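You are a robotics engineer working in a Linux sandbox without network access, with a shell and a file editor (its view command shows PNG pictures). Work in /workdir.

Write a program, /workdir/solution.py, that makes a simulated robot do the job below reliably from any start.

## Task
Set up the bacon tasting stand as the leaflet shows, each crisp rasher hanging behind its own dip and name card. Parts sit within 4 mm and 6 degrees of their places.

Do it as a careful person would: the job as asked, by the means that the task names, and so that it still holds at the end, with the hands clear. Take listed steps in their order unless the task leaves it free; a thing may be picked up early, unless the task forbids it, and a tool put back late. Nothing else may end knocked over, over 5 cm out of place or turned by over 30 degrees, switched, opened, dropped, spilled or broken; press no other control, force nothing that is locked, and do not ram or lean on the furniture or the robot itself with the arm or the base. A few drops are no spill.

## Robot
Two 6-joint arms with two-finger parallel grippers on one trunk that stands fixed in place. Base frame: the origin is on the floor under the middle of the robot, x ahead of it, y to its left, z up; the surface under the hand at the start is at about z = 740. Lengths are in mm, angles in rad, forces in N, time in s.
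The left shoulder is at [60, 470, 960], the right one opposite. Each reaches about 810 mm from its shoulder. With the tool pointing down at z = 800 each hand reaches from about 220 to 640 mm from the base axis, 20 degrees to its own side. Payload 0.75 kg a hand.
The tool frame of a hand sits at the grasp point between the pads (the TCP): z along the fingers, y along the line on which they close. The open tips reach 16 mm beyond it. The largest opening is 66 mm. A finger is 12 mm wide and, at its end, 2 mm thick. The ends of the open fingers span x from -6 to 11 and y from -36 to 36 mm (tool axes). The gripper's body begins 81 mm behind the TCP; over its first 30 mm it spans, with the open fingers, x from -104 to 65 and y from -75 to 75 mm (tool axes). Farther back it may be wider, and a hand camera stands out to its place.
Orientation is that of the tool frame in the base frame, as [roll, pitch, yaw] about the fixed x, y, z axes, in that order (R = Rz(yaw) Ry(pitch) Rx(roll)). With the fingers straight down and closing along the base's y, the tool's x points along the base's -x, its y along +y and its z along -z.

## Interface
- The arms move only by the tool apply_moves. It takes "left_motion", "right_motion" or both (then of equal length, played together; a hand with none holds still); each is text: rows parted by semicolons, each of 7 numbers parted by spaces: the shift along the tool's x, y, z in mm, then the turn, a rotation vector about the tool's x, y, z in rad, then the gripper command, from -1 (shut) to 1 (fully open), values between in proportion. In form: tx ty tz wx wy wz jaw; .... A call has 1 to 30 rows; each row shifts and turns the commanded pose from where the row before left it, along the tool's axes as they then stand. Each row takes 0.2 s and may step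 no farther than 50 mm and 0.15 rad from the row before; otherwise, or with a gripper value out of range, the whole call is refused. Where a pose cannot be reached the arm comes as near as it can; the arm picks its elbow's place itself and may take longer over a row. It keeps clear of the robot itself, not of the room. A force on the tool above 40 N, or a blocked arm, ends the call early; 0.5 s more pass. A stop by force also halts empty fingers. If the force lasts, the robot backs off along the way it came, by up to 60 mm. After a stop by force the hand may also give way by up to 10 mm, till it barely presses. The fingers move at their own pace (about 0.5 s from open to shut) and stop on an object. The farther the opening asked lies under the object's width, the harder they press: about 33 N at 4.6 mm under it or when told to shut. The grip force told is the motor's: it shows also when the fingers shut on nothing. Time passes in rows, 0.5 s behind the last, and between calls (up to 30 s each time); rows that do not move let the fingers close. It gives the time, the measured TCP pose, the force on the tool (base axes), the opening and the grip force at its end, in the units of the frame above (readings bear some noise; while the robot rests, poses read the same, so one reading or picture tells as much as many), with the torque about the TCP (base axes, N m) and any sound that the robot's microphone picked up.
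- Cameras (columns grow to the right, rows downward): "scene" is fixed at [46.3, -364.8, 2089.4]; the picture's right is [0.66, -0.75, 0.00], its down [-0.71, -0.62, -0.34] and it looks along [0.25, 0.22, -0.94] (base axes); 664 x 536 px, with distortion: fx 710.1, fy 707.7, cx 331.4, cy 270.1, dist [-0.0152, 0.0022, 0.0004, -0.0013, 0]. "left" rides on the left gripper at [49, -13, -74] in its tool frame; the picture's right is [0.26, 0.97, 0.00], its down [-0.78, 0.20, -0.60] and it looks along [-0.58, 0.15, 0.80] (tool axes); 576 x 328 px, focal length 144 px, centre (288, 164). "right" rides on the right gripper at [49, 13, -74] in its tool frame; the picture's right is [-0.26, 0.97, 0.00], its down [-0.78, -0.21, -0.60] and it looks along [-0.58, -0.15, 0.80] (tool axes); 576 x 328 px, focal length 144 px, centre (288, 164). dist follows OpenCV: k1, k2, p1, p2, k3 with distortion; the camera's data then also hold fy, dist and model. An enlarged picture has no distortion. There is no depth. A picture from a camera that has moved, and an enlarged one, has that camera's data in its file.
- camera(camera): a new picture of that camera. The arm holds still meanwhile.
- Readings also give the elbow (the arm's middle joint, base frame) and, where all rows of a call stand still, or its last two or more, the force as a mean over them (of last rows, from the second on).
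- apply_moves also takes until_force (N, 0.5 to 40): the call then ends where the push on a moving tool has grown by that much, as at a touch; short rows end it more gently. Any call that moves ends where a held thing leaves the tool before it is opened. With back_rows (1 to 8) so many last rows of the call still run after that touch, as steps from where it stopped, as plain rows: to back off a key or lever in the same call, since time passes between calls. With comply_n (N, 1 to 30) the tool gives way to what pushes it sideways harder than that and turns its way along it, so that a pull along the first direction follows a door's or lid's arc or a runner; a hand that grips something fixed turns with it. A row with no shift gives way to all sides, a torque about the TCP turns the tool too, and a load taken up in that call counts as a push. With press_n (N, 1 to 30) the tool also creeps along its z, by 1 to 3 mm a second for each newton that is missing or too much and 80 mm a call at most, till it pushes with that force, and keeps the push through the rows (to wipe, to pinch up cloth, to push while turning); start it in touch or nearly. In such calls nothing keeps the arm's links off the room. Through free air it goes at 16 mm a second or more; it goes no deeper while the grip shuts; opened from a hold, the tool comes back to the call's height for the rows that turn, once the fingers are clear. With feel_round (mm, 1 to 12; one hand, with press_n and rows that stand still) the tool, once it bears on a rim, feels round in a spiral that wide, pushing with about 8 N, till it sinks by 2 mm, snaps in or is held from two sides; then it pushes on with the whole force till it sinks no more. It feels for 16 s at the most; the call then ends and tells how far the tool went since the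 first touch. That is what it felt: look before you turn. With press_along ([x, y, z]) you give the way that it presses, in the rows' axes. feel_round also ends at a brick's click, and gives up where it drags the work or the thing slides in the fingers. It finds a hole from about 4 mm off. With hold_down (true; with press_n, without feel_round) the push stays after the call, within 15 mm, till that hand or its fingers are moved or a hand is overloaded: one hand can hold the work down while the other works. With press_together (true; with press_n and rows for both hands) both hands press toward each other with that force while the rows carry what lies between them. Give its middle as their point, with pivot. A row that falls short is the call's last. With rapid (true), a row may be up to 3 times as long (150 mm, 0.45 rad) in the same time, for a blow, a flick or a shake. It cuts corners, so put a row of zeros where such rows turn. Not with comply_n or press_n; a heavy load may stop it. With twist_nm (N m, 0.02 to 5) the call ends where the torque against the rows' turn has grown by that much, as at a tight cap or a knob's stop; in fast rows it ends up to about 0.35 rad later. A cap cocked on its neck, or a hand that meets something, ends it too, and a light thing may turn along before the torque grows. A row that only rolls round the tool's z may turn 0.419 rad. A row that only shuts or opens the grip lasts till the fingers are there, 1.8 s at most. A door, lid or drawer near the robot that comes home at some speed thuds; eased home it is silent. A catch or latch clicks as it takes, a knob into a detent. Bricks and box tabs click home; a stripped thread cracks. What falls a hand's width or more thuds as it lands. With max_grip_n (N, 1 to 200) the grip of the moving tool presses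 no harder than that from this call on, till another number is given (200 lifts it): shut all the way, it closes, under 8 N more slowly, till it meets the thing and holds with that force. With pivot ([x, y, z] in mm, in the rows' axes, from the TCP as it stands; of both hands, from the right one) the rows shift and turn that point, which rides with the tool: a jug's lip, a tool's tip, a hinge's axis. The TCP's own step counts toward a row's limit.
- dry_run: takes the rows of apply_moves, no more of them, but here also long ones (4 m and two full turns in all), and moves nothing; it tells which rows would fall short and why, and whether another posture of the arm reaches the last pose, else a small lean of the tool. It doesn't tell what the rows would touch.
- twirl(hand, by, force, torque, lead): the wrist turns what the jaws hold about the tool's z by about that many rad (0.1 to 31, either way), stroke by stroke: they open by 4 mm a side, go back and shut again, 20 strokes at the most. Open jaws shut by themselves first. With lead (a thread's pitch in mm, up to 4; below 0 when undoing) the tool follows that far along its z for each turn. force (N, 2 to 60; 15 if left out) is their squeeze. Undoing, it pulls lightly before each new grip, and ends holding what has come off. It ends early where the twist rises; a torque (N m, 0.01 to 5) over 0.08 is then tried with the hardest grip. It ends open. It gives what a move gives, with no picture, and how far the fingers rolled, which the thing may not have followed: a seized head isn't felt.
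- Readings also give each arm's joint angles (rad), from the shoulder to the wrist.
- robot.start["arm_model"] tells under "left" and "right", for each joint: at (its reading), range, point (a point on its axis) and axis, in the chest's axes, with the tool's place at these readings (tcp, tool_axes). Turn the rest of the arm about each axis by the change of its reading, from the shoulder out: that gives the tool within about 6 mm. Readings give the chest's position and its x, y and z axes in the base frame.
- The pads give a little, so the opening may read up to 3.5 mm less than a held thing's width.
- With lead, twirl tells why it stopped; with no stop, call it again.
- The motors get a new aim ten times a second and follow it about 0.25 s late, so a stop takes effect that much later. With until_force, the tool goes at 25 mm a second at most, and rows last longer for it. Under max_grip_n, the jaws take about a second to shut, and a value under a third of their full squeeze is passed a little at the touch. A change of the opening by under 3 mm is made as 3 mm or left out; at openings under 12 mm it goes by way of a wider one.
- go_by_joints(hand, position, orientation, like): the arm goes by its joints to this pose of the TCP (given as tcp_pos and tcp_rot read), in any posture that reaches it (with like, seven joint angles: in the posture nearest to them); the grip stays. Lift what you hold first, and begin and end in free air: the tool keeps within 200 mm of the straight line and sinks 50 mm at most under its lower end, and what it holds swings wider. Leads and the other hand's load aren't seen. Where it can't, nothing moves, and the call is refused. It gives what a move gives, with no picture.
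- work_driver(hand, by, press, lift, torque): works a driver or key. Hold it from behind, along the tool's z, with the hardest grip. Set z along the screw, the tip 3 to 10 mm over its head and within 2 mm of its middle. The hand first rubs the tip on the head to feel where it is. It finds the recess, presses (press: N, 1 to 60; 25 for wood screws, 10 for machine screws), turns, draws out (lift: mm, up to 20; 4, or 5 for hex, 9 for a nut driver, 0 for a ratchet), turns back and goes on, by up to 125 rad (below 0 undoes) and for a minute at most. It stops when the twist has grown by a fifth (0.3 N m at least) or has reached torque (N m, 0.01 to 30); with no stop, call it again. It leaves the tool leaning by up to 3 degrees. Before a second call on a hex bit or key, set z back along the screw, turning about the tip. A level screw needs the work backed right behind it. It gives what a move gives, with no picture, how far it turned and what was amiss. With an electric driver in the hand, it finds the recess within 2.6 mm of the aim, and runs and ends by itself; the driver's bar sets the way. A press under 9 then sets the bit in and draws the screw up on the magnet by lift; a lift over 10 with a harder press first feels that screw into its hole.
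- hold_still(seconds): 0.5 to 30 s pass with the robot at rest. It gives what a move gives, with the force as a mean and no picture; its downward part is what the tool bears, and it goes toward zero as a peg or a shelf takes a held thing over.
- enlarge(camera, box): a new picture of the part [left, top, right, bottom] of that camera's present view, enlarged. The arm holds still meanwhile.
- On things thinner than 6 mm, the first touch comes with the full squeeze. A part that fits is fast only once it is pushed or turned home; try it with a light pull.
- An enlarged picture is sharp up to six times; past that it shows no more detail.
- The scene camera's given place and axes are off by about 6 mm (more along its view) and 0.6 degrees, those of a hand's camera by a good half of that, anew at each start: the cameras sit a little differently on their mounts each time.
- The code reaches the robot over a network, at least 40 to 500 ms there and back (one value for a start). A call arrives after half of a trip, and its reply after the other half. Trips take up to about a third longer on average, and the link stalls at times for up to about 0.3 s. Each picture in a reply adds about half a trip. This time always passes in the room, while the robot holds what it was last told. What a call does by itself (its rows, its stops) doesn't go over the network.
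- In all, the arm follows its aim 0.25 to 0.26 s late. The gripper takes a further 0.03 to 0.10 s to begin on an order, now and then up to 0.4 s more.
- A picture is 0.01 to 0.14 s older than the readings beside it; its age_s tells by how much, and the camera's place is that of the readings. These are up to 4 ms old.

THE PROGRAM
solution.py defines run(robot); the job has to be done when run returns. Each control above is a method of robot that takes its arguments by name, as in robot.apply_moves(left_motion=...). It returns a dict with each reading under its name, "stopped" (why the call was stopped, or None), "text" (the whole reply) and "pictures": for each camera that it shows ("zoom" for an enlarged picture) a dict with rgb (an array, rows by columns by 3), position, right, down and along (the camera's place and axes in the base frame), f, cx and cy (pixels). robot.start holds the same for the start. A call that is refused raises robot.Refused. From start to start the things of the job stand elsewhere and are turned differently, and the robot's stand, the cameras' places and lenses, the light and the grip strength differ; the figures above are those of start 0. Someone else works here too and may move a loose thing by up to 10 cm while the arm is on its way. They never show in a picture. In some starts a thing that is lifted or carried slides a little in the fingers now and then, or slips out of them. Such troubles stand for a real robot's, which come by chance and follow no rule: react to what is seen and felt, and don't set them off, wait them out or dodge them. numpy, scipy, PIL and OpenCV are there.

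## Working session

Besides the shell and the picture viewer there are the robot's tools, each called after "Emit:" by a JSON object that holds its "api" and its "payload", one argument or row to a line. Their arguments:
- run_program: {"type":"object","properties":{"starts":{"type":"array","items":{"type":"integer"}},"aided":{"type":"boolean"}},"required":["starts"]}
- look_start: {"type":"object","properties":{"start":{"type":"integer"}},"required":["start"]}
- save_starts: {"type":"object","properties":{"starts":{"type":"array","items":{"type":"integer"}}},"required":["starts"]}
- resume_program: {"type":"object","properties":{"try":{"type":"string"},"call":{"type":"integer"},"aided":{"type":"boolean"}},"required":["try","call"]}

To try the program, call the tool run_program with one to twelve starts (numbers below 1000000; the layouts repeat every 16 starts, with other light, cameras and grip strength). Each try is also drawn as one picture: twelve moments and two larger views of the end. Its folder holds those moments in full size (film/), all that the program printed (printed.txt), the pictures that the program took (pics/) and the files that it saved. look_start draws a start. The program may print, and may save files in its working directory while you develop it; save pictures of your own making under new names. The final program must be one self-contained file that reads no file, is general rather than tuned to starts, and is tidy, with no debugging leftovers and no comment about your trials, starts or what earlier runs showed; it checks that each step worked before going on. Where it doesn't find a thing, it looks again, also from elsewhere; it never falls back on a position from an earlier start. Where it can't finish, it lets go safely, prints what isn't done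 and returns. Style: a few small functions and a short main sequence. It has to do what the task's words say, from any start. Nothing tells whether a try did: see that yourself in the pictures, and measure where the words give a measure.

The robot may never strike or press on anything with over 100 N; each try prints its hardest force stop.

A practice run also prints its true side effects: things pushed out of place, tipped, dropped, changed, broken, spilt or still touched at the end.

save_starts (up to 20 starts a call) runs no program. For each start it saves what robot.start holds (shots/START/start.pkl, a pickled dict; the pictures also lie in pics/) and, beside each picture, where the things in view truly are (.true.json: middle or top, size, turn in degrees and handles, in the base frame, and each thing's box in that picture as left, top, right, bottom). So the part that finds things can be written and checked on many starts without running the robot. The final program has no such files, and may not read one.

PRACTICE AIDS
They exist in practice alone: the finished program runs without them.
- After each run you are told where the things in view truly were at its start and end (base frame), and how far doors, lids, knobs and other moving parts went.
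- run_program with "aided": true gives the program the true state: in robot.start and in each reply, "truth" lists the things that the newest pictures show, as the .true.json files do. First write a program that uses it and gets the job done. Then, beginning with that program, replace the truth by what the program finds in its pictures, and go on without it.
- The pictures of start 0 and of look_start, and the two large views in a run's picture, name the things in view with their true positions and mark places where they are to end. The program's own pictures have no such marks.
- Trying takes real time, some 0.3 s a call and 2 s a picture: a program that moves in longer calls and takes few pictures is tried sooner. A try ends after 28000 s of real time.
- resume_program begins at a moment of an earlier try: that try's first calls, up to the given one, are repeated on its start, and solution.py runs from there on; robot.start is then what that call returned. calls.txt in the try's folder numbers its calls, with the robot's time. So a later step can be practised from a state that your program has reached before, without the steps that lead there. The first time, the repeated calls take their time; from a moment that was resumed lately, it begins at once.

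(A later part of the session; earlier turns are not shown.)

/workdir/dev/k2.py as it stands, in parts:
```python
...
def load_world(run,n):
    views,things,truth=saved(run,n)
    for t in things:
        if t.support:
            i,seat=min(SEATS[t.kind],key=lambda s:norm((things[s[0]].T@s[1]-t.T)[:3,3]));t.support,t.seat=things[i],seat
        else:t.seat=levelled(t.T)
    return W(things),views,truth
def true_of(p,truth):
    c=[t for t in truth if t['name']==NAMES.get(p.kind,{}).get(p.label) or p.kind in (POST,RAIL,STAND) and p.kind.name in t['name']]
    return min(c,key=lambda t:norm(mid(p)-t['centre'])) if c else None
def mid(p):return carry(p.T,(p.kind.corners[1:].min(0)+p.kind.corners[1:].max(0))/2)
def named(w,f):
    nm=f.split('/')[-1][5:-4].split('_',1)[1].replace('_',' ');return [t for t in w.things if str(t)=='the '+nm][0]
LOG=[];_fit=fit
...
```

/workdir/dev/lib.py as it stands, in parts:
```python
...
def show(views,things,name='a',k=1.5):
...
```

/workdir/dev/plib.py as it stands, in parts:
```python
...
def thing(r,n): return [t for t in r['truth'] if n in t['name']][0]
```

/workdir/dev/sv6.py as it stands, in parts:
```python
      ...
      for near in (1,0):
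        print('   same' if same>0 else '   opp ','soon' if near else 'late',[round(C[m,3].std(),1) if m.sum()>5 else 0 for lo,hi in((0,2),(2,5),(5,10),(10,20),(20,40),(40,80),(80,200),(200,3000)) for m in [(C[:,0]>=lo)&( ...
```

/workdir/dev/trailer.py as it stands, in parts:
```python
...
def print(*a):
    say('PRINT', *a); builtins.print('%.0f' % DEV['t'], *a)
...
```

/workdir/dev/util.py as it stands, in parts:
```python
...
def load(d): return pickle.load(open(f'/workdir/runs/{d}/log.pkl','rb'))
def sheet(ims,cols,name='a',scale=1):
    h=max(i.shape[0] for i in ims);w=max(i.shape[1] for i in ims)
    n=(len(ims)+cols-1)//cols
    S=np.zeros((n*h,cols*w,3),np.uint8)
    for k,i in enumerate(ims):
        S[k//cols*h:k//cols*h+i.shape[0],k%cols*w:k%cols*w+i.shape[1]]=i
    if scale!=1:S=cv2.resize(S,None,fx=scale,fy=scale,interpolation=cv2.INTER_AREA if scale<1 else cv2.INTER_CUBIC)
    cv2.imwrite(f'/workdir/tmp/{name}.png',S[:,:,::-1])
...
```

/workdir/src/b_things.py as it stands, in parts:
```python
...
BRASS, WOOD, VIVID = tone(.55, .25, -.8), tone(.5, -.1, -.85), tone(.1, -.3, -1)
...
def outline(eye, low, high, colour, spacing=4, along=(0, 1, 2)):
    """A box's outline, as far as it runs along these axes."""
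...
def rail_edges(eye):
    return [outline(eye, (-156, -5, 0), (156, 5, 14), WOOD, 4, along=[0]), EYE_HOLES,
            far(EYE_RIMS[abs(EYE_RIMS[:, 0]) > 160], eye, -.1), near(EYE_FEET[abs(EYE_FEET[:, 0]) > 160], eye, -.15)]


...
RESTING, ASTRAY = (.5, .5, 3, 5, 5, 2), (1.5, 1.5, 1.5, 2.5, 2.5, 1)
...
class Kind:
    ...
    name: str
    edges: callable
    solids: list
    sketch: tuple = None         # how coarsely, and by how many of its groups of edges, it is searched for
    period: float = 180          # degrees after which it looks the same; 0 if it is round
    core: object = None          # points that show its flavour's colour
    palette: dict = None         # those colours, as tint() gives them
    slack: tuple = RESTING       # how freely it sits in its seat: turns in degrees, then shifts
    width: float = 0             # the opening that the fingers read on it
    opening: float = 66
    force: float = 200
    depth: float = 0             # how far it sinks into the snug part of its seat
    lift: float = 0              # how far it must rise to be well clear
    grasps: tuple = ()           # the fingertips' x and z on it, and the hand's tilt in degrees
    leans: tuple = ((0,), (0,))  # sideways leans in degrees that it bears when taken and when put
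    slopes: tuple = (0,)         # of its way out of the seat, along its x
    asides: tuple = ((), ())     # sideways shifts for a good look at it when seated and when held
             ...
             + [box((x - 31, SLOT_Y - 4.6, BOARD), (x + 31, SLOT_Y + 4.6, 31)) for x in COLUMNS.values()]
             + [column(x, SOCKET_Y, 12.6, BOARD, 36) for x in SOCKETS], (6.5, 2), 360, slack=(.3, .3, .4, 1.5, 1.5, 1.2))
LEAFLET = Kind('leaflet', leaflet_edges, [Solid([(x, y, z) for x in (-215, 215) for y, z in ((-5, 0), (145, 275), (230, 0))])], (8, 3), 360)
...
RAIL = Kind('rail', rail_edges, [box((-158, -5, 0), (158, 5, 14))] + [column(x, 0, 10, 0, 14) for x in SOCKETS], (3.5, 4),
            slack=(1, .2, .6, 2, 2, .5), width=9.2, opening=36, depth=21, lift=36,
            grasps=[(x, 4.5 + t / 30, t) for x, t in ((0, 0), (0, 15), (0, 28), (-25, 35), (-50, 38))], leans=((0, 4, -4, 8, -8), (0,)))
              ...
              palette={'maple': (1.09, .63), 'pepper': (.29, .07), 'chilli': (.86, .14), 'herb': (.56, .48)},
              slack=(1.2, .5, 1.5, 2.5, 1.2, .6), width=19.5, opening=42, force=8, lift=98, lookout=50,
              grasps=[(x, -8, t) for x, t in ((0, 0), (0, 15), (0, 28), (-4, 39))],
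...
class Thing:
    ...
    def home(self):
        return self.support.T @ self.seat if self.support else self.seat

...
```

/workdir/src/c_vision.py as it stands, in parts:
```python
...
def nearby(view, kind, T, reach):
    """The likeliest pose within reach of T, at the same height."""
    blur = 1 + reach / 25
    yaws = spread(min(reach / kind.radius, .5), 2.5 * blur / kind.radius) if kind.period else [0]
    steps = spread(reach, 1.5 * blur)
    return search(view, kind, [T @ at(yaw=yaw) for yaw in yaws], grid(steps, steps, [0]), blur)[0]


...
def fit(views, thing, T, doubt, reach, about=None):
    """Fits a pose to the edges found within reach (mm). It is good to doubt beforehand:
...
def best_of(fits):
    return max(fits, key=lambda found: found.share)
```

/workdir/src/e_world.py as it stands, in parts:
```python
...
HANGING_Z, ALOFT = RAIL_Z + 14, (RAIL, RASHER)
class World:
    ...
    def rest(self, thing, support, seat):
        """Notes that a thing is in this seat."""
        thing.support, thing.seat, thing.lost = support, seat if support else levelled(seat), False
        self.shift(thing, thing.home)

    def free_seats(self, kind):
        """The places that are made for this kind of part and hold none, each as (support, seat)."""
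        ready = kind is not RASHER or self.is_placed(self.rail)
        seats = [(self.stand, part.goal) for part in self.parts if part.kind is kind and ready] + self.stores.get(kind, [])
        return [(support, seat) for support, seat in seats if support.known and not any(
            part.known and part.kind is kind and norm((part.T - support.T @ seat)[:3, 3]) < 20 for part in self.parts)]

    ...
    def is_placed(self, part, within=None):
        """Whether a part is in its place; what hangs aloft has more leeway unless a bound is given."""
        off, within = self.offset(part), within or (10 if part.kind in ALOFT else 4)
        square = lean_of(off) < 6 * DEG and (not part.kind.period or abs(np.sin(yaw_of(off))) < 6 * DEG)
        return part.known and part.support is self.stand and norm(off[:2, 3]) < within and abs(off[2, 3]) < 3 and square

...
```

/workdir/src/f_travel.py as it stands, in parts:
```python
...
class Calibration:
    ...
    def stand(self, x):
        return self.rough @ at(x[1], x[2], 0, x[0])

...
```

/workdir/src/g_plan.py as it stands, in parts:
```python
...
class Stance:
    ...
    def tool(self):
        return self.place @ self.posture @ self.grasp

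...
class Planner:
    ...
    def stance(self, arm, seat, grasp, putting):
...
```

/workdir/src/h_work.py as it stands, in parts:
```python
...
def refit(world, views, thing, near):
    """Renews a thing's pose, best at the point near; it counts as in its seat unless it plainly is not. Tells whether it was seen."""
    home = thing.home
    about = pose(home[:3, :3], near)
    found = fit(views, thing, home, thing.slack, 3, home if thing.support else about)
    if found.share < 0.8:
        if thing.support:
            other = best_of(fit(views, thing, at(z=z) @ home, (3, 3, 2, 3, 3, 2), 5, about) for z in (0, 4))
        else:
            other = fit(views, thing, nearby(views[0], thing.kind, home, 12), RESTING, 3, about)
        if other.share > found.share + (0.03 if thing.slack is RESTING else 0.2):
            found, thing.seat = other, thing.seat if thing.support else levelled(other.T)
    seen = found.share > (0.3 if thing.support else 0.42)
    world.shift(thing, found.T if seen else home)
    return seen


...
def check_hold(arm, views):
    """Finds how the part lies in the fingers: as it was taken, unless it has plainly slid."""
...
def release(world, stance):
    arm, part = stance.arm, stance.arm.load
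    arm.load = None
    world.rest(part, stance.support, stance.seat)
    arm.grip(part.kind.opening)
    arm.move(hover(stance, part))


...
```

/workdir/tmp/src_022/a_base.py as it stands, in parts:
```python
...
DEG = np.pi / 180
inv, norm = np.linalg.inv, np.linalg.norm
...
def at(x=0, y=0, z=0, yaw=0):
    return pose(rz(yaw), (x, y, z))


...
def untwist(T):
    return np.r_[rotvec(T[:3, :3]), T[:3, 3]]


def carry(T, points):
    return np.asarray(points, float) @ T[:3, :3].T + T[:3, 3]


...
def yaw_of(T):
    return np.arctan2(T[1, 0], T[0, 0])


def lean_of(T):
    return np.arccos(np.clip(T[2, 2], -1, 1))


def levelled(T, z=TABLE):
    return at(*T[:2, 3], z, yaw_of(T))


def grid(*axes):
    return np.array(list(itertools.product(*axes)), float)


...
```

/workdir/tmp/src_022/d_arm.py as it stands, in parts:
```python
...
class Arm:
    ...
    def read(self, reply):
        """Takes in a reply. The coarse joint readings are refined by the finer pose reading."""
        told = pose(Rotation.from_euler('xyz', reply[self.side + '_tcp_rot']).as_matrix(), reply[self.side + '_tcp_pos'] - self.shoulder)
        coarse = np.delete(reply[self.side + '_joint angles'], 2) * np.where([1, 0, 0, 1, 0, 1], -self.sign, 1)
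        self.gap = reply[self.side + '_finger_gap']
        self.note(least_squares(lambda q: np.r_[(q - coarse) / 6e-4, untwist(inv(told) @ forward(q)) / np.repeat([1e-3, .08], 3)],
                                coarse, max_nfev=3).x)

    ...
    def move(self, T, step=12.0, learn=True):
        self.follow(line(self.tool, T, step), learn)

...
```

```bash
cd /workdir/dev && (python k2.py 022 card & python k2.py 022 rasher > ../tmp/o2.txt; wait) | sed 's/np.float64//g; s/[()]//g; s/  */ /g; s/ card / /; s/true.*err/err/' | awk '{ if ($0 ~ /,.*off/ || NR%4==0) print }' | cut -c1-110; echo; sed 's/np.float64//g; s/[()]//g; s/  */ /g; s/ rasher / /' ../tmp/o2.txt
```

```text
0 35 chilli card [0.73, 0.51] [0.79, 0.78, 0.7] off [ 0.3 -0.4 0.1] lean 0.6 
0 37 chilli stand [0.7, 0.45] [0.75, 0.75, 0.67] off [0.2 0.1 0.1] lean 0.4 err [0. 0.1 0.1]/0
0 38 pepper card [0.81] [0.84] off [ 0.2 -0.1 0.3] lean 0.1 
0 54 maple card [0.84] [0.74, 0.71, 0.71] off [-1.7 0.2 -0.2] lean 0.6 
0 62 maple card [0.62, 0.48] [0.23, 0.39, 0.43] off [-5.4 -4. 4.4] lean 8.6 
1 21 herb stand [0.66, 0.68] [0.92] off [-0.6 0. -0.3] lean 0.1 err [ 0.4 -0.5 -0.3]/0
1 22 herb stand [0.73, 0.52] [0.91] off [-1.1 -0. 0.3] lean 0.4 err [-0.1 -0.4 0.3]/0
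1 24 herb stand [0.69, 0.57] [0.71, 0.88, 0.88] off [0.2 2. 0.8] lean 1.5 err [-2.4 0.6 -3.2]/9
1 25 herb stand [0.66, 0.49] [0.61, 0.9, 0.9] off [5.5 0. 4.8] lean 8.9 err [ 0. -1.1 0.5]/9
1 27 herb stand [0.67, 0.55] [0.77, 0.88, 0.9] off [-2.4 1.7 1.4] lean 1.8 err [-2.1 0.5 -2.6]/8
1 29 chilli card [0.74, 0.62] [0.76, 0.74, 0.69] off [ 0.2 -0.3 -0.2] lean 0.4 
1 32 chilli stand [0.67, 0.59] [0.73, 0.73, 0.76] off [-0. 0.2 0. ] lean 0.3 err [ 0.5 -0.2 0. ]/0
1 33 pepper card [0.8, 0.8] [0.88] off [ 0.1 -0.1 0.3] lean 0.1 
1 35 pepper stand [0.63, 0.47] [0.81] off [-1. -0.1 0.2] lean 0.4 err [-0.1 0.3 0.2]/0
1 40 maple stand [0.79, 0.71] [0.82] off [-0.2 -0.5 -0. ] lean 0.2 err [ 0.4 -0.3 -0. ]/0
1 41 herb stand [0.73, 0.68] [0.58, 0.9, 0.88] off [ 1.9 -0.1 4.5] lean 8.3 err [-0.3 -0.8 0.3]/8
1 43 herb stand [0.67, 0.67] [0.85] off [1.3 0.2 0.3] lean 4.5 err [ 0.8 -0.6 0.2]/5
1 44 herb stand [0.68, 0.68] [0.83] off [0.4 0.1 0.7] lean 4.5 err [ 0.1 -0.7 0.6]/5
1 46 herb stand [0.73, 0.45] [0.9] off [-0.2 0.2 0.4] lean 0.7 err [ 0.7 -0.6 0.4]/0
1 47 herb stand [0.67, 0.41] [0.9] off [-0.4 0.1 0.6] lean 0.4 err [ 0.5 -0.8 0.6]/0
1 49 herb stand [0.69, 0.37] [0.73, 0.92, 0.88] off [0.2 1.9 0.7] lean 1.4 err [-2.5 1.6 -3.3]/9
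10 27 herb card [0.73, 0.47] [0.78, 0.83, 0.82] off [0.3 0.4 0.3] lean 0.2 
10 29 herb stand [0.78, 0.79] [0.92] off [-0.5 0.3 -0. ] lean 0.1 err [-0.1 -0.1 -0. ]/0
10 38 chilli card [0.61, 0.52] [0.84] off [ 0.2 -0.2 0.3] lean 0.2 
10 40 chilli stand [0.87] [0.7, 0.72, 0.67] off [0.3 0.1 0.8] lean 0.6 err [-0.5 -0.5 0.8]/0
10 41 pepper card [0.75, 0.75] [0.67, 0.67, 0.68] off [ 0. -0.2 0.4] lean 0.1 
10 43 pepper stand [0.73, 0.68] [0.86] off [-2.1 -0.1 -0.9] lean 2.0 err [-1.8 -1.2 -0.9]/0
10 44 maple card [0.72, 0.47] [0.91] off [0.2 0.1 0.1] lean 0.3 
10 46 maple stand [0.73, 0.74] [0.81] off [ 0.6 -0.3 0.5] lean 0.4 err [1. 0.6 0.5]/0
10 47 herb stand [0.75, 0.43] [0.1, 0.4, 0.41] off [-0.1 7.1 5.3] lean 5.2 err [ 3.7 -10.5 5.2]/0
11 19 herb card [0.8, 0.57] [0.92] off [-0.6 0.3 0.1] lean 0.6 
11 21 herb stand [0.58, 0.32] [0.79, 0.8, 0.72] off [-0. -0.4 -0.5] lean 0.5 err [-0.2 0.2 -0.5]/0
11 22 herb stand [0.61, 0.58] [0.92] off [-0.2 -0.2 0.2] lean 0.3 err [-0.2 0.7 0.2]/0
11 24 herb stand [0.68, 0.47] [0.92] off [-0.4 -0.2 0.7] lean 0.5 err [ 0.4 -0.2 0.7]/0
11 25 chilli card [0.7, 0.58] [0.91] off [2.1 1.4 1.1] lean 0.5 
11 27 chilli stand [0.51, 0.28] [0.78, 0.71, 0.74] off [ 0.1 -0.2 0.2] lean 3.0 err [0.3 0. 0.2]/2
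11 28 chilli stand [0.61, 0.37] [0.86] off [ 0.2 -0.1 0.1] lean 1.6 err [0.2 0.7 0.1]/2
11 29 pepper card [0.74, 0.74] [0.91] off [-0.3 -0.6 0.7] lean 0.2 
11 31 pepper stand [0.72, 0.59] [0.85] off [ 0.8 -0.6 -1. ] lean 1.0 err [ 2.1 -0.9 -1. ]/0
11 32 maple card [0.85] [0.92] off [-1. -0.5 -0.3] lean 1.0 
11 34 maple stand [0.71, 0.47] [0.7, 0.73, 0.75] off [-0. -0. -0.3] lean 0.3 err [ 0.5 0.7 -0.3]/0
3 23 herb stand [0.48, 0.4] [0.88] off [-0.7 -0.5 0.5] lean 3.0 err [1.3 0.5 0.4]/3
3 24 herb stand [0.61, 0.61] [0.87] off [-0.8 -0.2 0.4] lean 2.8 err [1.1 0.8 0.4]/3
3 27 chilli card [0.73, 0.44] [0.88] off [ 0.5 -0.6 0.5] lean 0.3 
3 29 chilli stand [0.63, 0.53] [0.7, 0.61, 0.64] off [ 0.1 -0.4 -0.2] lean 0.4 err [-0.2 -0.4 -0.2]/0
3 30 pepper card [0.78, 0.78] [0.87] off [ 0.1 -0.3 0.3] lean 0.1 
3 32 pepper stand [0.73, 0.64] [0.84] off [ 0.6 -0.3 0.2] lean 0.1 err [0.6 0.3 0.2]/0
3 34 herb stand [0.81] [0.09, 0.12, 0.13] LOST off [ 0. -0. 0.] lean 0.0 err [-236.4 -12.9 0. ]/0
3 36 herb stand [0.62, 0.61] [0.12, 0.44, 0.31] off [-0.8 -0. -2.2] lean 12.4 err [ 6.8 -26.6 4.3]/48
3 37 herb stand [0.61, 0.61] [0.36, 0.52, 0.6] off [-5.1 8.1 4.8] lean 8.1 err [ 1.6 -16.8 11.6]/48
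8 21 maple card [0.77, 0.77] [0.85] off [ 0.7 -0.2 -0.2] lean 0.7 
8 23 maple stand [0.64, 0.64] [0.86] off [-0.1 -0.2 0.3] lean 0.3 err [0.6 1.1 0.3]/0
8 24 maple stand [0.77, 0.47] [0.91] off [-0.4 -0.2 -0.2] lean 0.2 err [ 0.4 0.9 -0.2]/0
8 26 maple stand [0.55, 0.44] [0.91] off [-0.7 -0.2 -0. ] lean 0.1 err [-0.2 -1.1 -0. ]/0
8 27 pepper card [0.69, 0.58] [0.94] off [-0.3 -0.6 0.6] lean 0.4 
8 29 pepper stand [0.57, 0.46] [0.92] off [ 0.2 -0. 0.3] lean 0.1 err [-0.7 0.2 0.3]/0
8 32 chilli card [0.76, 0.6] [0.91] off [-1.2 -0.3 0.5] lean 0.3 
8 33 chilli card [0.61, 0.56] [0.93] off [-1.2 -0.5 -0.1] lean 0.7 
8 35 chilli stand [0.68, 0.26] [0.82] off [-0.4 -0.2 -0.1] lean 6.4 err [ 0.2 -0.3 -0.2]/7
8 36 chilli stand [0.75, 0.44] [0.85] off [-0.2 -0.1 0. ] lean 6.4 err [ 0.4 -0.2 -0.1]/7
8 38 chilli stand [0.69, 0.36] [0.89] off [ 0. -0.3 0.3] lean 0.2 err [-0.5 0.6 0.3]/0
8 39 herb card [0.67, 0.47] [0.89] off [0.4 0.6 0.3] lean 0.1 
8 44 herb stand [0.69, 0.69] [0.22, 0.22, 0.25] LOST off [0. 0. 0.] lean 0.0 err [-14.2 3.1 -5. ]/14
8 48 herb stand [0.67, 0.66] [0.22, 0.17, 0.41] LOST off [0. 0. 0.] lean 0.0 err [-14.2 3.1 -5. ]/14

13 25 maple rack [0.86] [0.61, 0.72, 0.63] off [ 4.6 1.8 -0.9] lean 0.7 
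13 28 maple stand [0.89] [0.77, 0.76, 0.79] off [ 0. -0.3 1.4] lean 1.7 true [-1. 0. 0.] err [0.4 0.3 1.4]/0
13 29 chilli rack [0.82] [0.75, 0.79, 0.72] off [0. 1. 1.1] lean 1.6 
13 34 chilli stand [0.81] [0.74, 0.76, 0.63] off [3.4 3.6 1. ] lean 4.7 true [2. 4. 0.] err [ 1.1 -3.3 1.2]/1
13 35 chilli stand [0.71, 0.71] [0.67, 0.72, 0.63] off [3. 1.7 0.6] lean 0.4 true [ 2. 4. -0.] err [ 0.8 -2. 0.6]/1
13 37 pepper rack [0.81] [0.77, 0.77, 0.75] off [-0.4 1. 0.2] lean 1.0 
13 40 pepper stand [0.81] [0.72, 0.8, 0.75] off [2.1 0.5 0.4] lean 1.6 true [ 2. 0. -0.] err [ 0.1 -1. 0.4]/0
13 41 herb rack [0.84] [0.68, 0.77, 0.74] off [1.3 0.5 1.8] lean 2.3 
13 44 herb stand [0.82] [0.83] off [-0.3 1.5 1.7] lean 1.4 true [-2. 2. 0.] err [1.2 0.4 1.8]/1
13 46 chilli stand [0.76, 0.78] [0.75, 0.73, 0.75] off [3.1 2.3 0.5] lean 0.6 true [2. 3. 0.] err [1.2 0.1 0.5]/1
13 49 chilli stand [0.94] [0.79, 0.69, 0.7] off [-1. -2.6 0.9] lean 0.8 true [-2. -3. 0.] err [1.1 1.2 0.9]/1
2 19 maple rack [0.76, 0.38] [0.65, 0.78, 0.79] off [-0.1 -0.8 1.2] lean 2.3 
2 21 pepper rack [0.71, 0.72] [0.74, 0.77, 0.78] off [-0.9 -0.8 0.7] lean 1.9 
2 24 pepper stand [0.88] [0.46, 0.56, 0.5] off [0. 0.3 0.1] lean 1.3 true [6. 1. 0.] err [-6.4 -1.7 0.1]/0
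2 25 pepper stand [0.8] [0.4, 0.77, 0.66] off [5.8 1.2 0.5] lean 1.6 true [6. 1. 0.] err [-0.9 1.1 0.5]/0
2 28 pepper stand [0.6, 0.31] [0.78, 0.77, 0.63] off [ 2.6 -0.5 0.2] lean 0.3 true [3. 0. 0.] err [-0.9 -0.8 0.2]/0
2 30 chilli rack [0.84] [0.79, 0.79, 0.79] off [-0.1 -0.9 0.8] lean 1.2 
2 33 chilli stand [0.83] [0.51, 0.58, 0.65] off [ 2.1 -1.2 -0. ] lean 0.1 true [ 2. -1. 0.] err [-0.4 -0.8 -0. ]/0
2 34 chilli stand [0.8] [0.87] off [ 3.4 -1. 0.7] lean 1.5 true [ 2. -1. 0.] err [0.3 0.4 0.7]/0
2 39 chilli stand [0.68, 0.7] [0.27, 0.34, 0.33] LOST off [-0. 0. 0.] lean 0.0 true [ 68. -33. -94.] err [-67.9 33.3 94. ]/90
5 26 maple rack [0.85] [0.59, 0.72, 0.64] off [-0.2 0.9 0.8] lean 2.0 
5 29 maple stand [0.85] [0.32, 0.54, 0.52] off [ 8.1 -4.7 5. ] lean 15.9 true [-3. 1. -0.] err [ 20.5 -11.1 6.5]/0
5 31 pepper rack [0.72, 0.76] [0.75, 0.79, 0.73] off [ 1.4 -0. 0.6] lean 2.0 
5 35 pepper rack [0.76, 0.65] [0.75, 0.77, 0.79] off [0.2 1.5 0.3] lean 1.0 
5 37 chilli rack [0.73, 0.77] [0.71, 0.67, 0.69] off [0. 0.7 1. ] lean 1.5 
5 40 chilli stand [0.83] [0.61, 0.69, 0.66] off [1.7 1.4 0. ] lean 3.1 true [1. 1. 0.] err [ 0.9 -2. 0.1]/0
5 41 chilli stand [0.81] [0.85] off [ 1.8 -0.3 0. ] lean 1.1 true [1. 1. 0.] err [ 1. -2.4 0. ]/0
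5 44 chilli stand [0.75, 0.76] [0.87] off [-3.3 -0.2 0.8] lean 0.6 true [-4. 1. 0.] err [ 0.7 -0.8 0.8]/0
```

```bash
cd /workdir/dev && cat > k3.py <<'EOF'
from k2 import *
ims=[]
for spec in sys.argv[1:]:
    run,n=spec.split(':');n=int(n);f=glob.glob(f'/workdir/runs/{run}/v{n:03d}_*.pkl')[0];w,views,truth=load_world(run,n);p=named(w,f)
    if p.support:
        near=p.home[:3,3];refit(w,views,p.support,near);refit(w,views,p,near);L=[p,p.support]
    else:
        refit(w,views,w.stand,p.T[:3,3]);L=[p,w.stand]
    ims+=show(views,L,None,1.4)
sheet(ims,2)
EOF
python k3.py 022_start3:23 022_start11:27 022_start5:29
```

```text
(no output)
```

View /workdir/tmp/a.png

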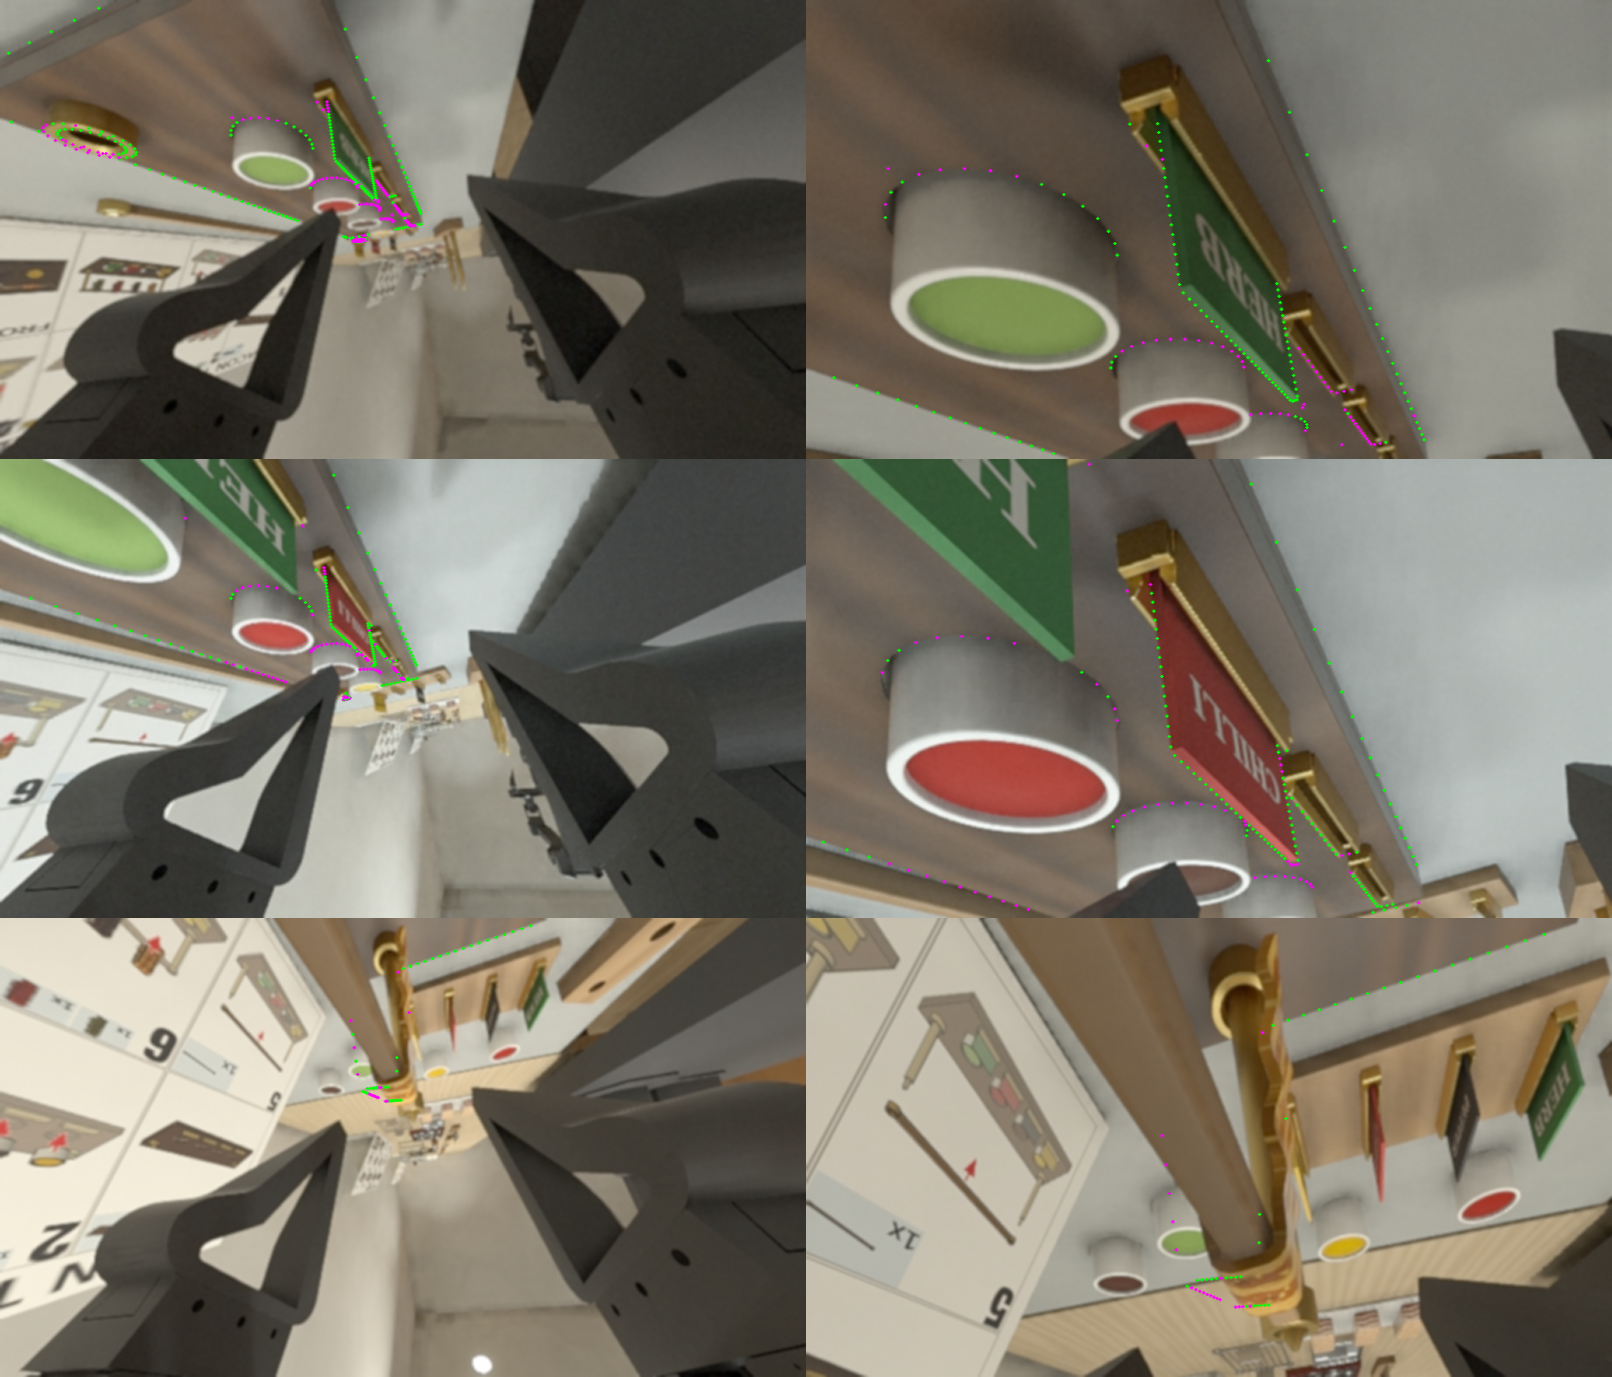

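```bash
cd /workdir && python - <<'EOF'
def sub(f, a, b, n=1):
    s=open(f).read(); assert s.count(a)>=1, (f,a); open(f,'w').write(s.replace(a,b) if n==0 else s.replace(a,b,n))
f='src/b_things.py'
sub(f,"    width: float = 0 ","    proof: float = 0.45          # the share of its edges that shows it to be there\n    width: float = 0 ")
sub(f,"360, slack=(.3, .3, .4, 1.5, 1.5, 1.2))","360, slack=(.3, .3, .4, 1.5, 1.5, 1.2), proof=.3)")
sub(f,"2.5, 1.2, .6), width=19.5","2.5, 1.2, .6), proof=.3, width=19.5")
f='src/h_work.py'
sub(f,'''    if found.share < 0.8:
        if thing.support:
            other = best_of(fit(views, thing, at(z=z) @ home, (3, 3, 2, 3, 3, 2), 5, about) for z in (0, 4))
        else:
            other = fit(views, thing, nearby(views[0], thing.kind, home, 12), RESTING, 3, about)
        if other.share > found.share + (0.03 if thing.slack is RESTING else 0.2):
            found, thing.seat = other, thing.seat if thing.support else levelled(other.T)
    seen = found.share > (0.3 if thing.support else 0.42)
''','''    if found.share < 0.8:
        if not thing.support:
            other = fit(views, thing, nearby(views[0], thing.kind, home, 12), RESTING, 3, about)
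        elif thing.kind in ALOFT:
            other = best_of(fit(views, thing, home @ at(x, y), thing.slack, 3) for x, y in grid((-6, 0, 6), (-4, 0, 4)))
        else:
            other = best_of(fit(views, thing, home @ at(z=z), (3, 3, 2, 3, 3, 2), 5) for z in (0, 4))
        if other.share > (found.share if thing.slack is RESTING else max(found.share + 0.1, 0.7)):
            found, thing.seat = other, thing.seat if thing.support else levelled(other.T)
    seen = found.share > thing.kind.proof
''')
sub(f,'''    arm.load = None
    world.rest(part, stance.support, stance.seat)
''','''    arm.move(arm.tool, learn=False)
    arm.load = None
    world.rest(part, stance.support, stance.seat)
''')
f='src/e_world.py'
sub(f,'''        seats = [(self.stand, part.goal) for part in self.parts if part.kind is kind and ready] + self.stores.get(kind, [])
''','''        parts = [part for part in self.parts if part.kind is kind]
        seats = [(self.stand, part.goal) for part in parts if ready] + self.stores.get(kind, [])
        seats += [(part.support, part.seat) for part in parts if part.lost and part.support is self.stand]
''')
sub(f,'''            part.known and part.kind is kind and norm((part.T - support.T @ seat)[:3, 3]) < 20 for part in self.parts)]''','''            part.known and norm((part.T - support.T @ seat)[:3, 3]) < 20 for part in parts)]''')
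sub(f,"lean_of(off) < 6 * DEG and (not part.kind.period or abs(np.sin(yaw_of(off))) < 6 * DEG)","lean_of(off) < 4.5 * DEG and (not part.kind.period or abs(np.sin(yaw_of(off))) < 5 * DEG)")
EOF
cat > dev/k4.py <<'EOF'
from k2 import *
class A:pass
for f in sorted(glob.glob(f'/workdir/runs/{sys.argv[1]}_*/v*_aim_*{sys.argv[2]}.pkl')):
    run,n=f.split('/')[-2],int(f.split('/')[-1][1:4]);w,views,truth=load_world(run,n);p=named(w,f);LOG.clear()
    d=pickle.load(open(f,'rb'));a=A();a.tool=d['views'][0]['hands'][0];a.load=p;T0=p.T.copy();t=true_of(p,truth);st=true_of(w.stand,truth)
    if not t or not st or norm((p.T-w.stand.T)[:2,3])>230:continue
    g=carry(w.stand.T,[0,0,18])-st['centre'];e0=mid(p)-t['centre']-g
    if abs(e0[2])<20:
        R=a.tool[:3,:3];p.T=at(*-R@((R.T@e0)*[1,0,1]))@p.T
    e1=mid(p)-t['centre']-g
    check_hold(a,views);s=[round(float(s),2) for t_,s in LOG];X=np.c_[a.tool[:3,0]*[1,1,0]/norm(a.tool[:2,0]),a.tool[:3,1],[0,0,1]]
    print(run[9:],n,str(p)[4:10],s[0],max(s[1:] or [0]),'err',(X.T@e1).round(1),'->',(X.T@(mid(p)-t['centre']-g)).round(1),'lean %.1f/%d'%(lean_of(p.T)/DEG,t['tilt']))
EOF
cd dev; (python k4.py 022 post > ../tmp/o1.txt & python k4.py 022 rasher > ../tmp/o2.txt;python k4.py 022 rail >> ../tmp/o2.txt; wait); awk 'NR%2==0 || /^7 4 /' ../tmp/o1.txt | sed 's/  */ /g'; sed 's/  */ /g' ../tmp/o2.txt
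```

```text
13 10 second 0.86 0 err [-0. -0.4 -0. ] -> [-0.9 -0.3 0.1] lean 0.8/1
13 17 first 0.84 0 err [-0. 0.4 -0. ] -> [-1. 0.3 -0.6] lean 1.5/1
2 4 second 0.83 0 err [-0. 0.4 -0. ] -> [-1.2 0.4 -1.8] lean 0.6/0
2 11 first 0.81 0 err [0. 0.1 0. ] -> [-1.3 0.1 -1.1] lean 1.2/1
4 4 second 0.89 0 err [-0. -1.1 -0. ] -> [ 0.3 -0.9 -1.7] lean 1.1/1
4 8 second 0.78 0.83 err [-0. -0.9 -0. ] -> [-3.3 -0.5 0.7] lean 1.7/2
4 10 second 0.52 0.85 err [-0. -1.2 -0. ] -> [-6. -0.6 -1.4] lean 5.1/4
4 12 second 0.77 0.89 err [-0. 1.6 -0. ] -> [-1.4 2.2 1. ] lean 3.0/5
4 14 second 0.82 0 err [-0. 1.7 -0. ] -> [-3.2 2. 0.9] lean 2.4/5
4 26 first 0.88 0 err [ 0. -1.2 0. ] -> [ 0.2 -1. -1.3] lean 0.2/1
5 4 second 0.74 0.76 err [-0. 1.1 -0. ] -> [-3.2 1. -0.4] lean 1.2/1
5 10 second 0.67 0.72 err [-0. 0.2 -0. ] -> [-0.3 0.3 -1.5] lean 1.0/2
5 17 first 0.77 0.78 err [-0. 0.6 -0. ] -> [-3. 0.6 -0. ] lean 0.7/1
5 21 second 0.73 0.75 err [-0. 0. -0.] -> [ 1.1 0. -1.7] lean 1.2/1
6 14 first 0.85 0 err [-0. -2.8 -0. ] -> [-2. -2.5 -1.3] lean 1.2/1
6 20 first 0.74 0.81 err [-0. -3.3 -0. ] -> [-0.5 -2. 1. ] lean 1.9/2
6 22 first 0.66 0.82 err [-0. -3.4 -0. ] -> [ 0.4 -2.1 -1.9] lean 2.9/4
6 24 first 0.56 0.67 err [-0. -2.9 -0. ] -> [-0.7 -1.9 -2.8] lean 0.5/3
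7 4 second 0.79 0.75 err [ 0.5 -1.3 31.5] -> [-0.5 -1.1 30.2] lean 1.1/2
7 13 first 0.83 0 err [ 0. -0.2 0. ] -> [ 1.3 -0.7 -0.9] lean 2.2/2
7 19 first 0.81 0 err [ 0. -0.3 0. ] -> [ 1.1 -0.9 -0.8] lean 2.4/2
7 21 first 0.78 0.89 err [-0. -0. -0.] -> [-1. -0.2 -0.8] lean 1.0/2
7 23 first 0.88 0 err [0. 0. 0.] -> [ 1. -0.6 -0.5] lean 1.0/1
13 26 maple 0.58 0.64 err [0. 1.2 0.1] -> [-1.7 0.9 1.3] lean 3.4/6
13 27 maple 0.58 0.64 err [0. 1.2 0.1] -> [-1.7 0.9 1.3] lean 3.4/6
13 30 chilli 0.77 0.74 err [ 0. -0.8 0. ] -> [-1.4 -1.3 -0.4] lean 2.4/2
13 31 chilli 0.77 0.74 err [ 0. -0.8 0. ] -> [-1.4 -1.3 -0.4] lean 2.4/2
13 32 chilli 0.74 0.71 err [ 0. -0.9 0. ] -> [-1. -0.8 -0.3] lean 1.6/2
13 33 chilli 0.74 0.71 err [ 0. -0.9 0. ] -> [-1. -0.8 -0.3] lean 1.6/2
13 38 pepper 0.62 0.71 err [0. 3.3 0. ] -> [-1. 1.4 -0.6] lean 1.9/2
13 39 pepper 0.62 0.71 err [0. 3.3 0. ] -> [-1. 1.4 -0.6] lean 1.9/2
13 42 herb r 0.59 0.67 err [ 0. 1.5 -0.1] -> [-1.9 1.3 1.8] lean 4.5/6
13 43 herb r 0.59 0.67 err [ 0. 1.5 -0.1] -> [-1.9 1.3 1.8] lean 4.5/6
13 47 chilli 0.51 0.66 err [-0. 2.5 -0. ] -> [-0.4 1.4 3.2] lean 13.4/6
13 48 chilli 0.51 0.66 err [-0. 2.5 -0. ] -> [-0.4 1.4 3.2] lean 13.4/6
2 22 pepper 0.65 0.61 err [-0. 2.4 -0.1] -> [-1.1 1.4 0.2] lean 2.7/3
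2 23 pepper 0.65 0.61 err [-0. 2.4 -0.1] -> [-1.1 1.4 0.2] lean 2.7/3
2 26 pepper 0.71 0.76 err [0.1 1.6 0.1] -> [-0.1 1.1 0.2] lean 2.9/1
2 27 pepper 0.71 0.76 err [0.1 1.6 0.1] -> [-0.1 1.1 0.2] lean 2.9/1
2 31 chilli 0.55 0.67 err [-0. 0.3 -0. ] -> [-1.1 0.3 1.8] lean 3.7/4
2 32 chilli 0.55 0.67 err [-0. 0.3 -0. ] -> [-1.1 0.3 1.8] lean 3.7/4
2 35 chilli 0.81 0 err [0.1 1. 0.1] -> [-1.3 0.7 -0.1] lean 5.2/6
2 36 chilli 0.81 0 err [0.1 1. 0.1] -> [-1.3 0.7 -0.1] lean 5.2/6
2 37 chilli 0.76 0.79 err [0.1 0.8 0.1] -> [-1. 0.7 -0.4] lean 8.8/10
2 38 chilli 0.76 0.79 err [0.1 0.8 0.1] -> [-1. 0.7 -0.4] lean 8.8/10
5 27 maple 0.66 0.67 err [ 0. -1.1 0. ] -> [ 0.2 -1.4 -1.2] lean 5.7/4
5 28 maple 0.66 0.67 err [ 0. -1.1 0. ] -> [ 0.2 -1.4 -1.2] lean 5.7/4
5 32 pepper 0.59 0.64 err [-0.1 3.4 -0.2] -> [-0.2 2.6 -3.9] lean 4.4/6
5 33 pepper 0.59 0.64 err [-0.1 3.4 -0.2] -> [-0.2 2.6 -3.9] lean 4.4/6
5 38 chilli 0.71 0.69 err [-0. -2.3 -0. ] -> [-0.2 -1.7 -1. ] lean 3.4/7
5 39 chilli 0.71 0.69 err [-0. -2.3 -0. ] -> [-0.2 -1.7 -1. ] lean 3.4/7
5 42 chilli 0.62 0.65 err [0.6 4.2 0.9] -> [1.5 3.9 0.8] lean 13.4/10
5 43 chilli 0.62 0.65 err [0.6 4.2 0.9] -> [1.5 3.9 0.8] lean 13.4/10
13 23 rail 0.9 0 err [0. 0.6 0. ] -> [-0.1 0.3 -4.1] lean 2.7/0
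2 17 rail 0.85 0 err [-0. 0.5 -0. ] -> [-0.1 -0. -3.5] lean 2.8/0
5 24 rail 0.92 0 err [ 0. -0.1 0. ] -> [-0.4 -0.3 -4.9] lean 4.7/1
```

```bash
cd /workdir/dev && cat > k5.py <<'EOF'
from k2 import *
class A:pass
ims=[]
for run,n,dz in (('022_start7',4,0),('022_start7',4,-31),('022_start5',24,None)):
    f=glob.glob(f'/workdir/runs/{run}/v{n:03d}_*.pkl')[0];w,views,truth=load_world(run,n);p=named(w,f);LOG.clear()
    d=pickle.load(open(f,'rb'));a=A();a.tool=d['views'][0]['hands'][0];a.load=p
    if dz is None:
        t=true_of(p,truth);g=carry(w.stand.T,[0,0,18])-true_of(w.stand,truth)['centre'];p.T=levelled(p.T,t['centre'][2]+g[2]-7)
    else:p.T=p.T@at(z=dz)
    T0=p.T.copy();check_hold(a,views);print([round(float(s),2) for t_,s in LOG],untwist(inv(T0)@p.T)/np.repeat([DEG,1],3))
    ims+=show(views,[p],None,1.4)
sheet(ims,2)
EOF
python k5.py
```

```text
[0.79, 0.75, 0.66, 0.65, 0.66, 0.66, 0.66, 0.55, 0.55] [-0.18  0.85  0.   -0.23 -0.06 -1.32]
[0.66, 0.66, 0.65, 0.56] [ 0.05 -0.16  0.01  1.61  0.39 -1.64]
[0.92] [-2.21 -0.71 -0.84  0.13 -0.88 -6.61]
```

View /workdir/tmp/a.png

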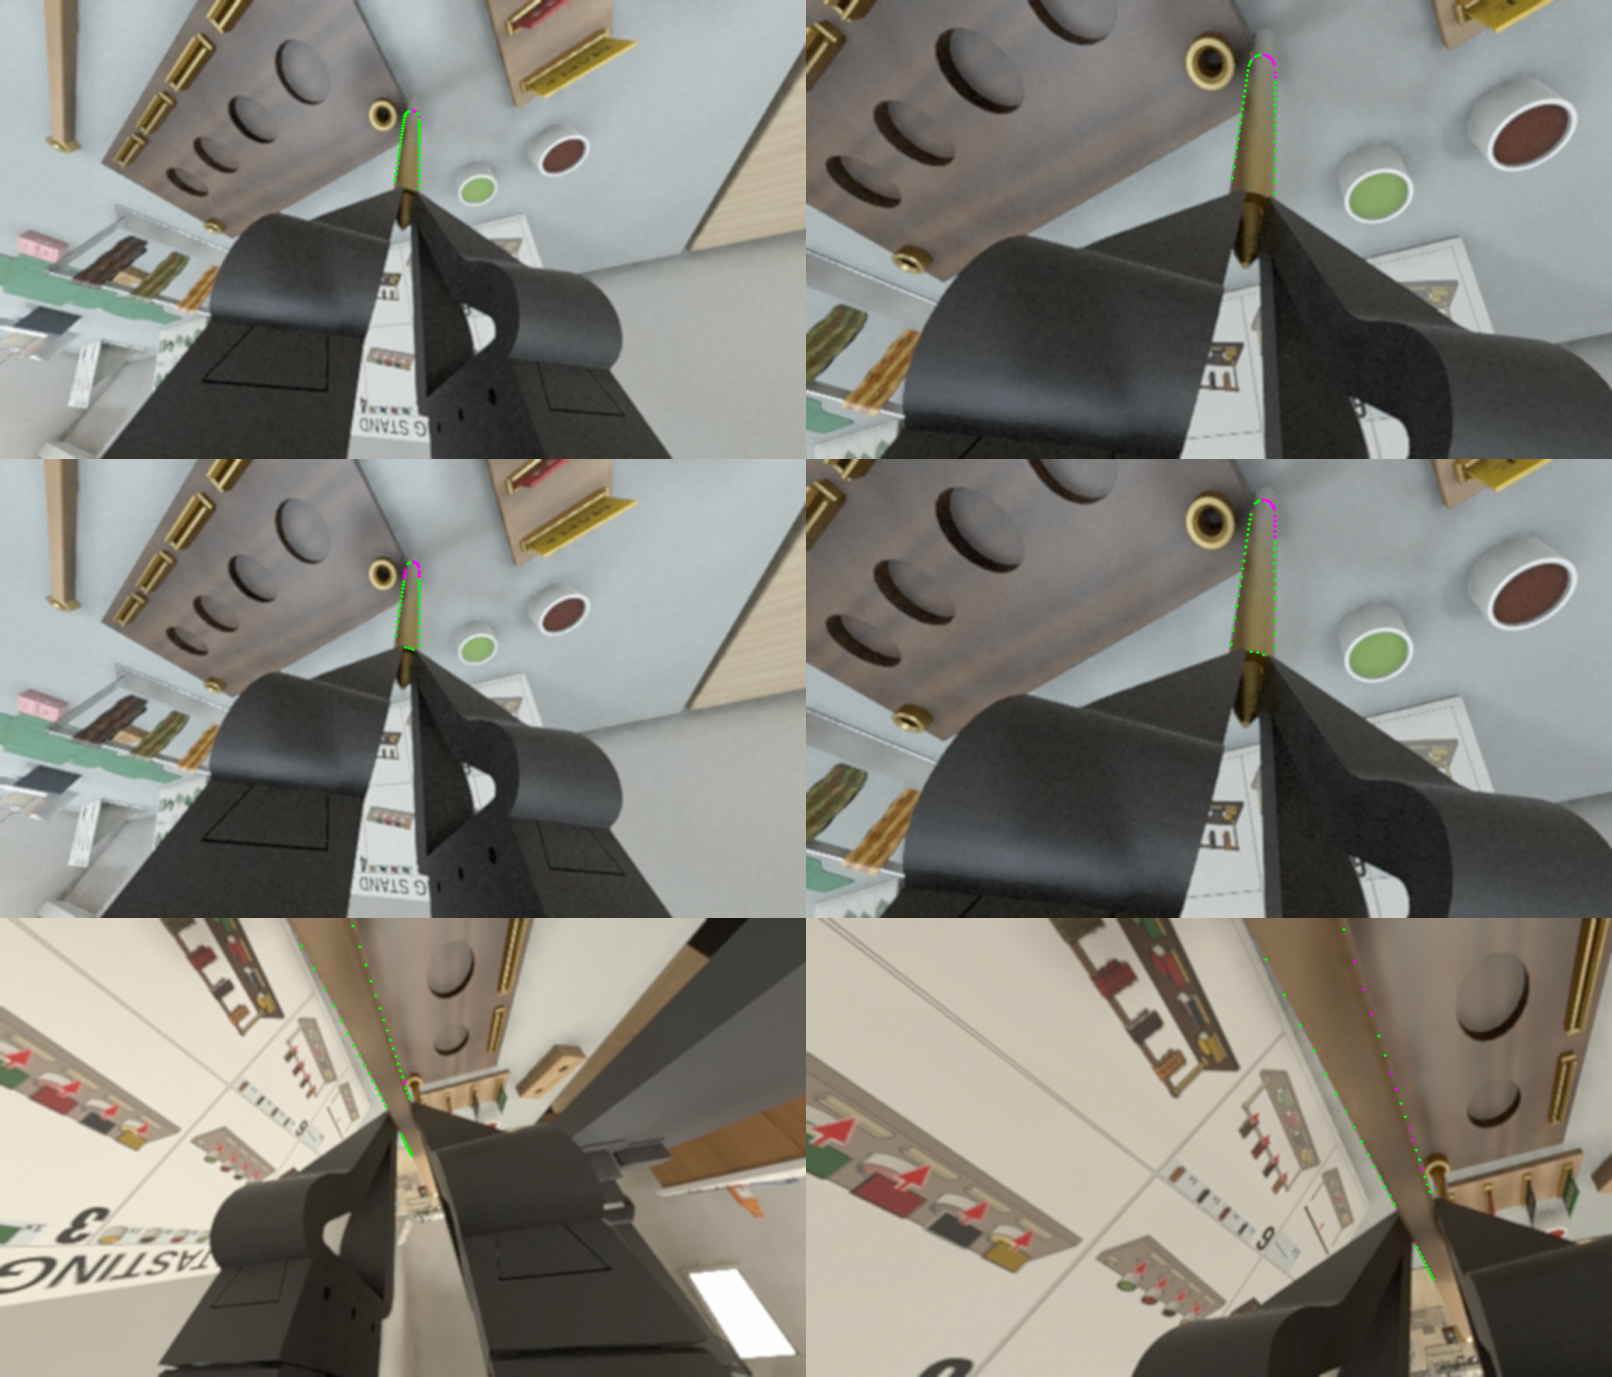

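```bash
cd /workdir/dev && cat > k6.py <<'EOF'
from k2 import *
for lo,hi,hw in ((0,14,5),(2,12,5),(3,11,5),(1.5,12.5,4.8),(3,11,4.8)):
    RAIL.edges=lambda eye:[outline(eye, (-156, -hw, lo), (156, hw, hi), WOOD, 4, along=[0])]+rail_edges(eye)[1:]
    out=[]
    for f in sorted(glob.glob(f'/workdir/runs/02*/v*_inspect_rail.pkl')):
        run,n=f.split('/')[-2],int(f.split('/')[-1][1:4]);w,views,truth=load_world(run,n);p=w.things[15];LOG.clear()
        if p.support:refit(w,views,p.support,p.home[:3,3])
        r=fit(views,p,p.home,RESTING,3);out.append('%.2f z%.1f p%.1f'%(r.share,(r.T-p.home)[2,3],lean_of(r.T)/DEG))
    print(lo,hi,hw,' | '.join(out))
EOF
python k6.py
```

```text
0 14 5 0.89 z-2.8 p0.4 | 0.68 z2.2 p0.7 | 0.86 z-3.0 p0.4 | 0.66 z-5.3 p1.1 | 0.80 z-1.1 p0.2 | 0.61 z-3.6 p0.8
2 12 5 0.90 z-0.6 p0.1 | 0.67 z4.3 p1.1 | 0.87 z-0.6 p0.1 | 0.72 z-3.0 p0.4 | 0.81 z0.5 p0.0 | 0.64 z-1.2 p0.3
3 11 5 0.89 z0.9 p0.3 | 0.59 z4.2 p1.0 | 0.87 z1.0 p0.3 | 0.75 z-1.2 p0.2 | 0.82 z1.1 p0.1 | 0.63 z0.1 p0.2
1.5 12.5 4.8 0.89 z0.9 p0.4 | 0.62 z4.4 p1.2 | 0.87 z1.0 p0.4 | 0.72 z-2.3 p0.4 | 0.79 z2.6 p0.3 | 0.64 z-0.3 p0.2
3 11 4.8 0.88 z3.1 p0.7 | 0.51 z3.8 p0.9 | 0.87 z3.4 p0.7 | 0.74 z0.4 p0.2 | 0.80 z3.7 p0.5 | 0.63 z1.4 p0.4
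```

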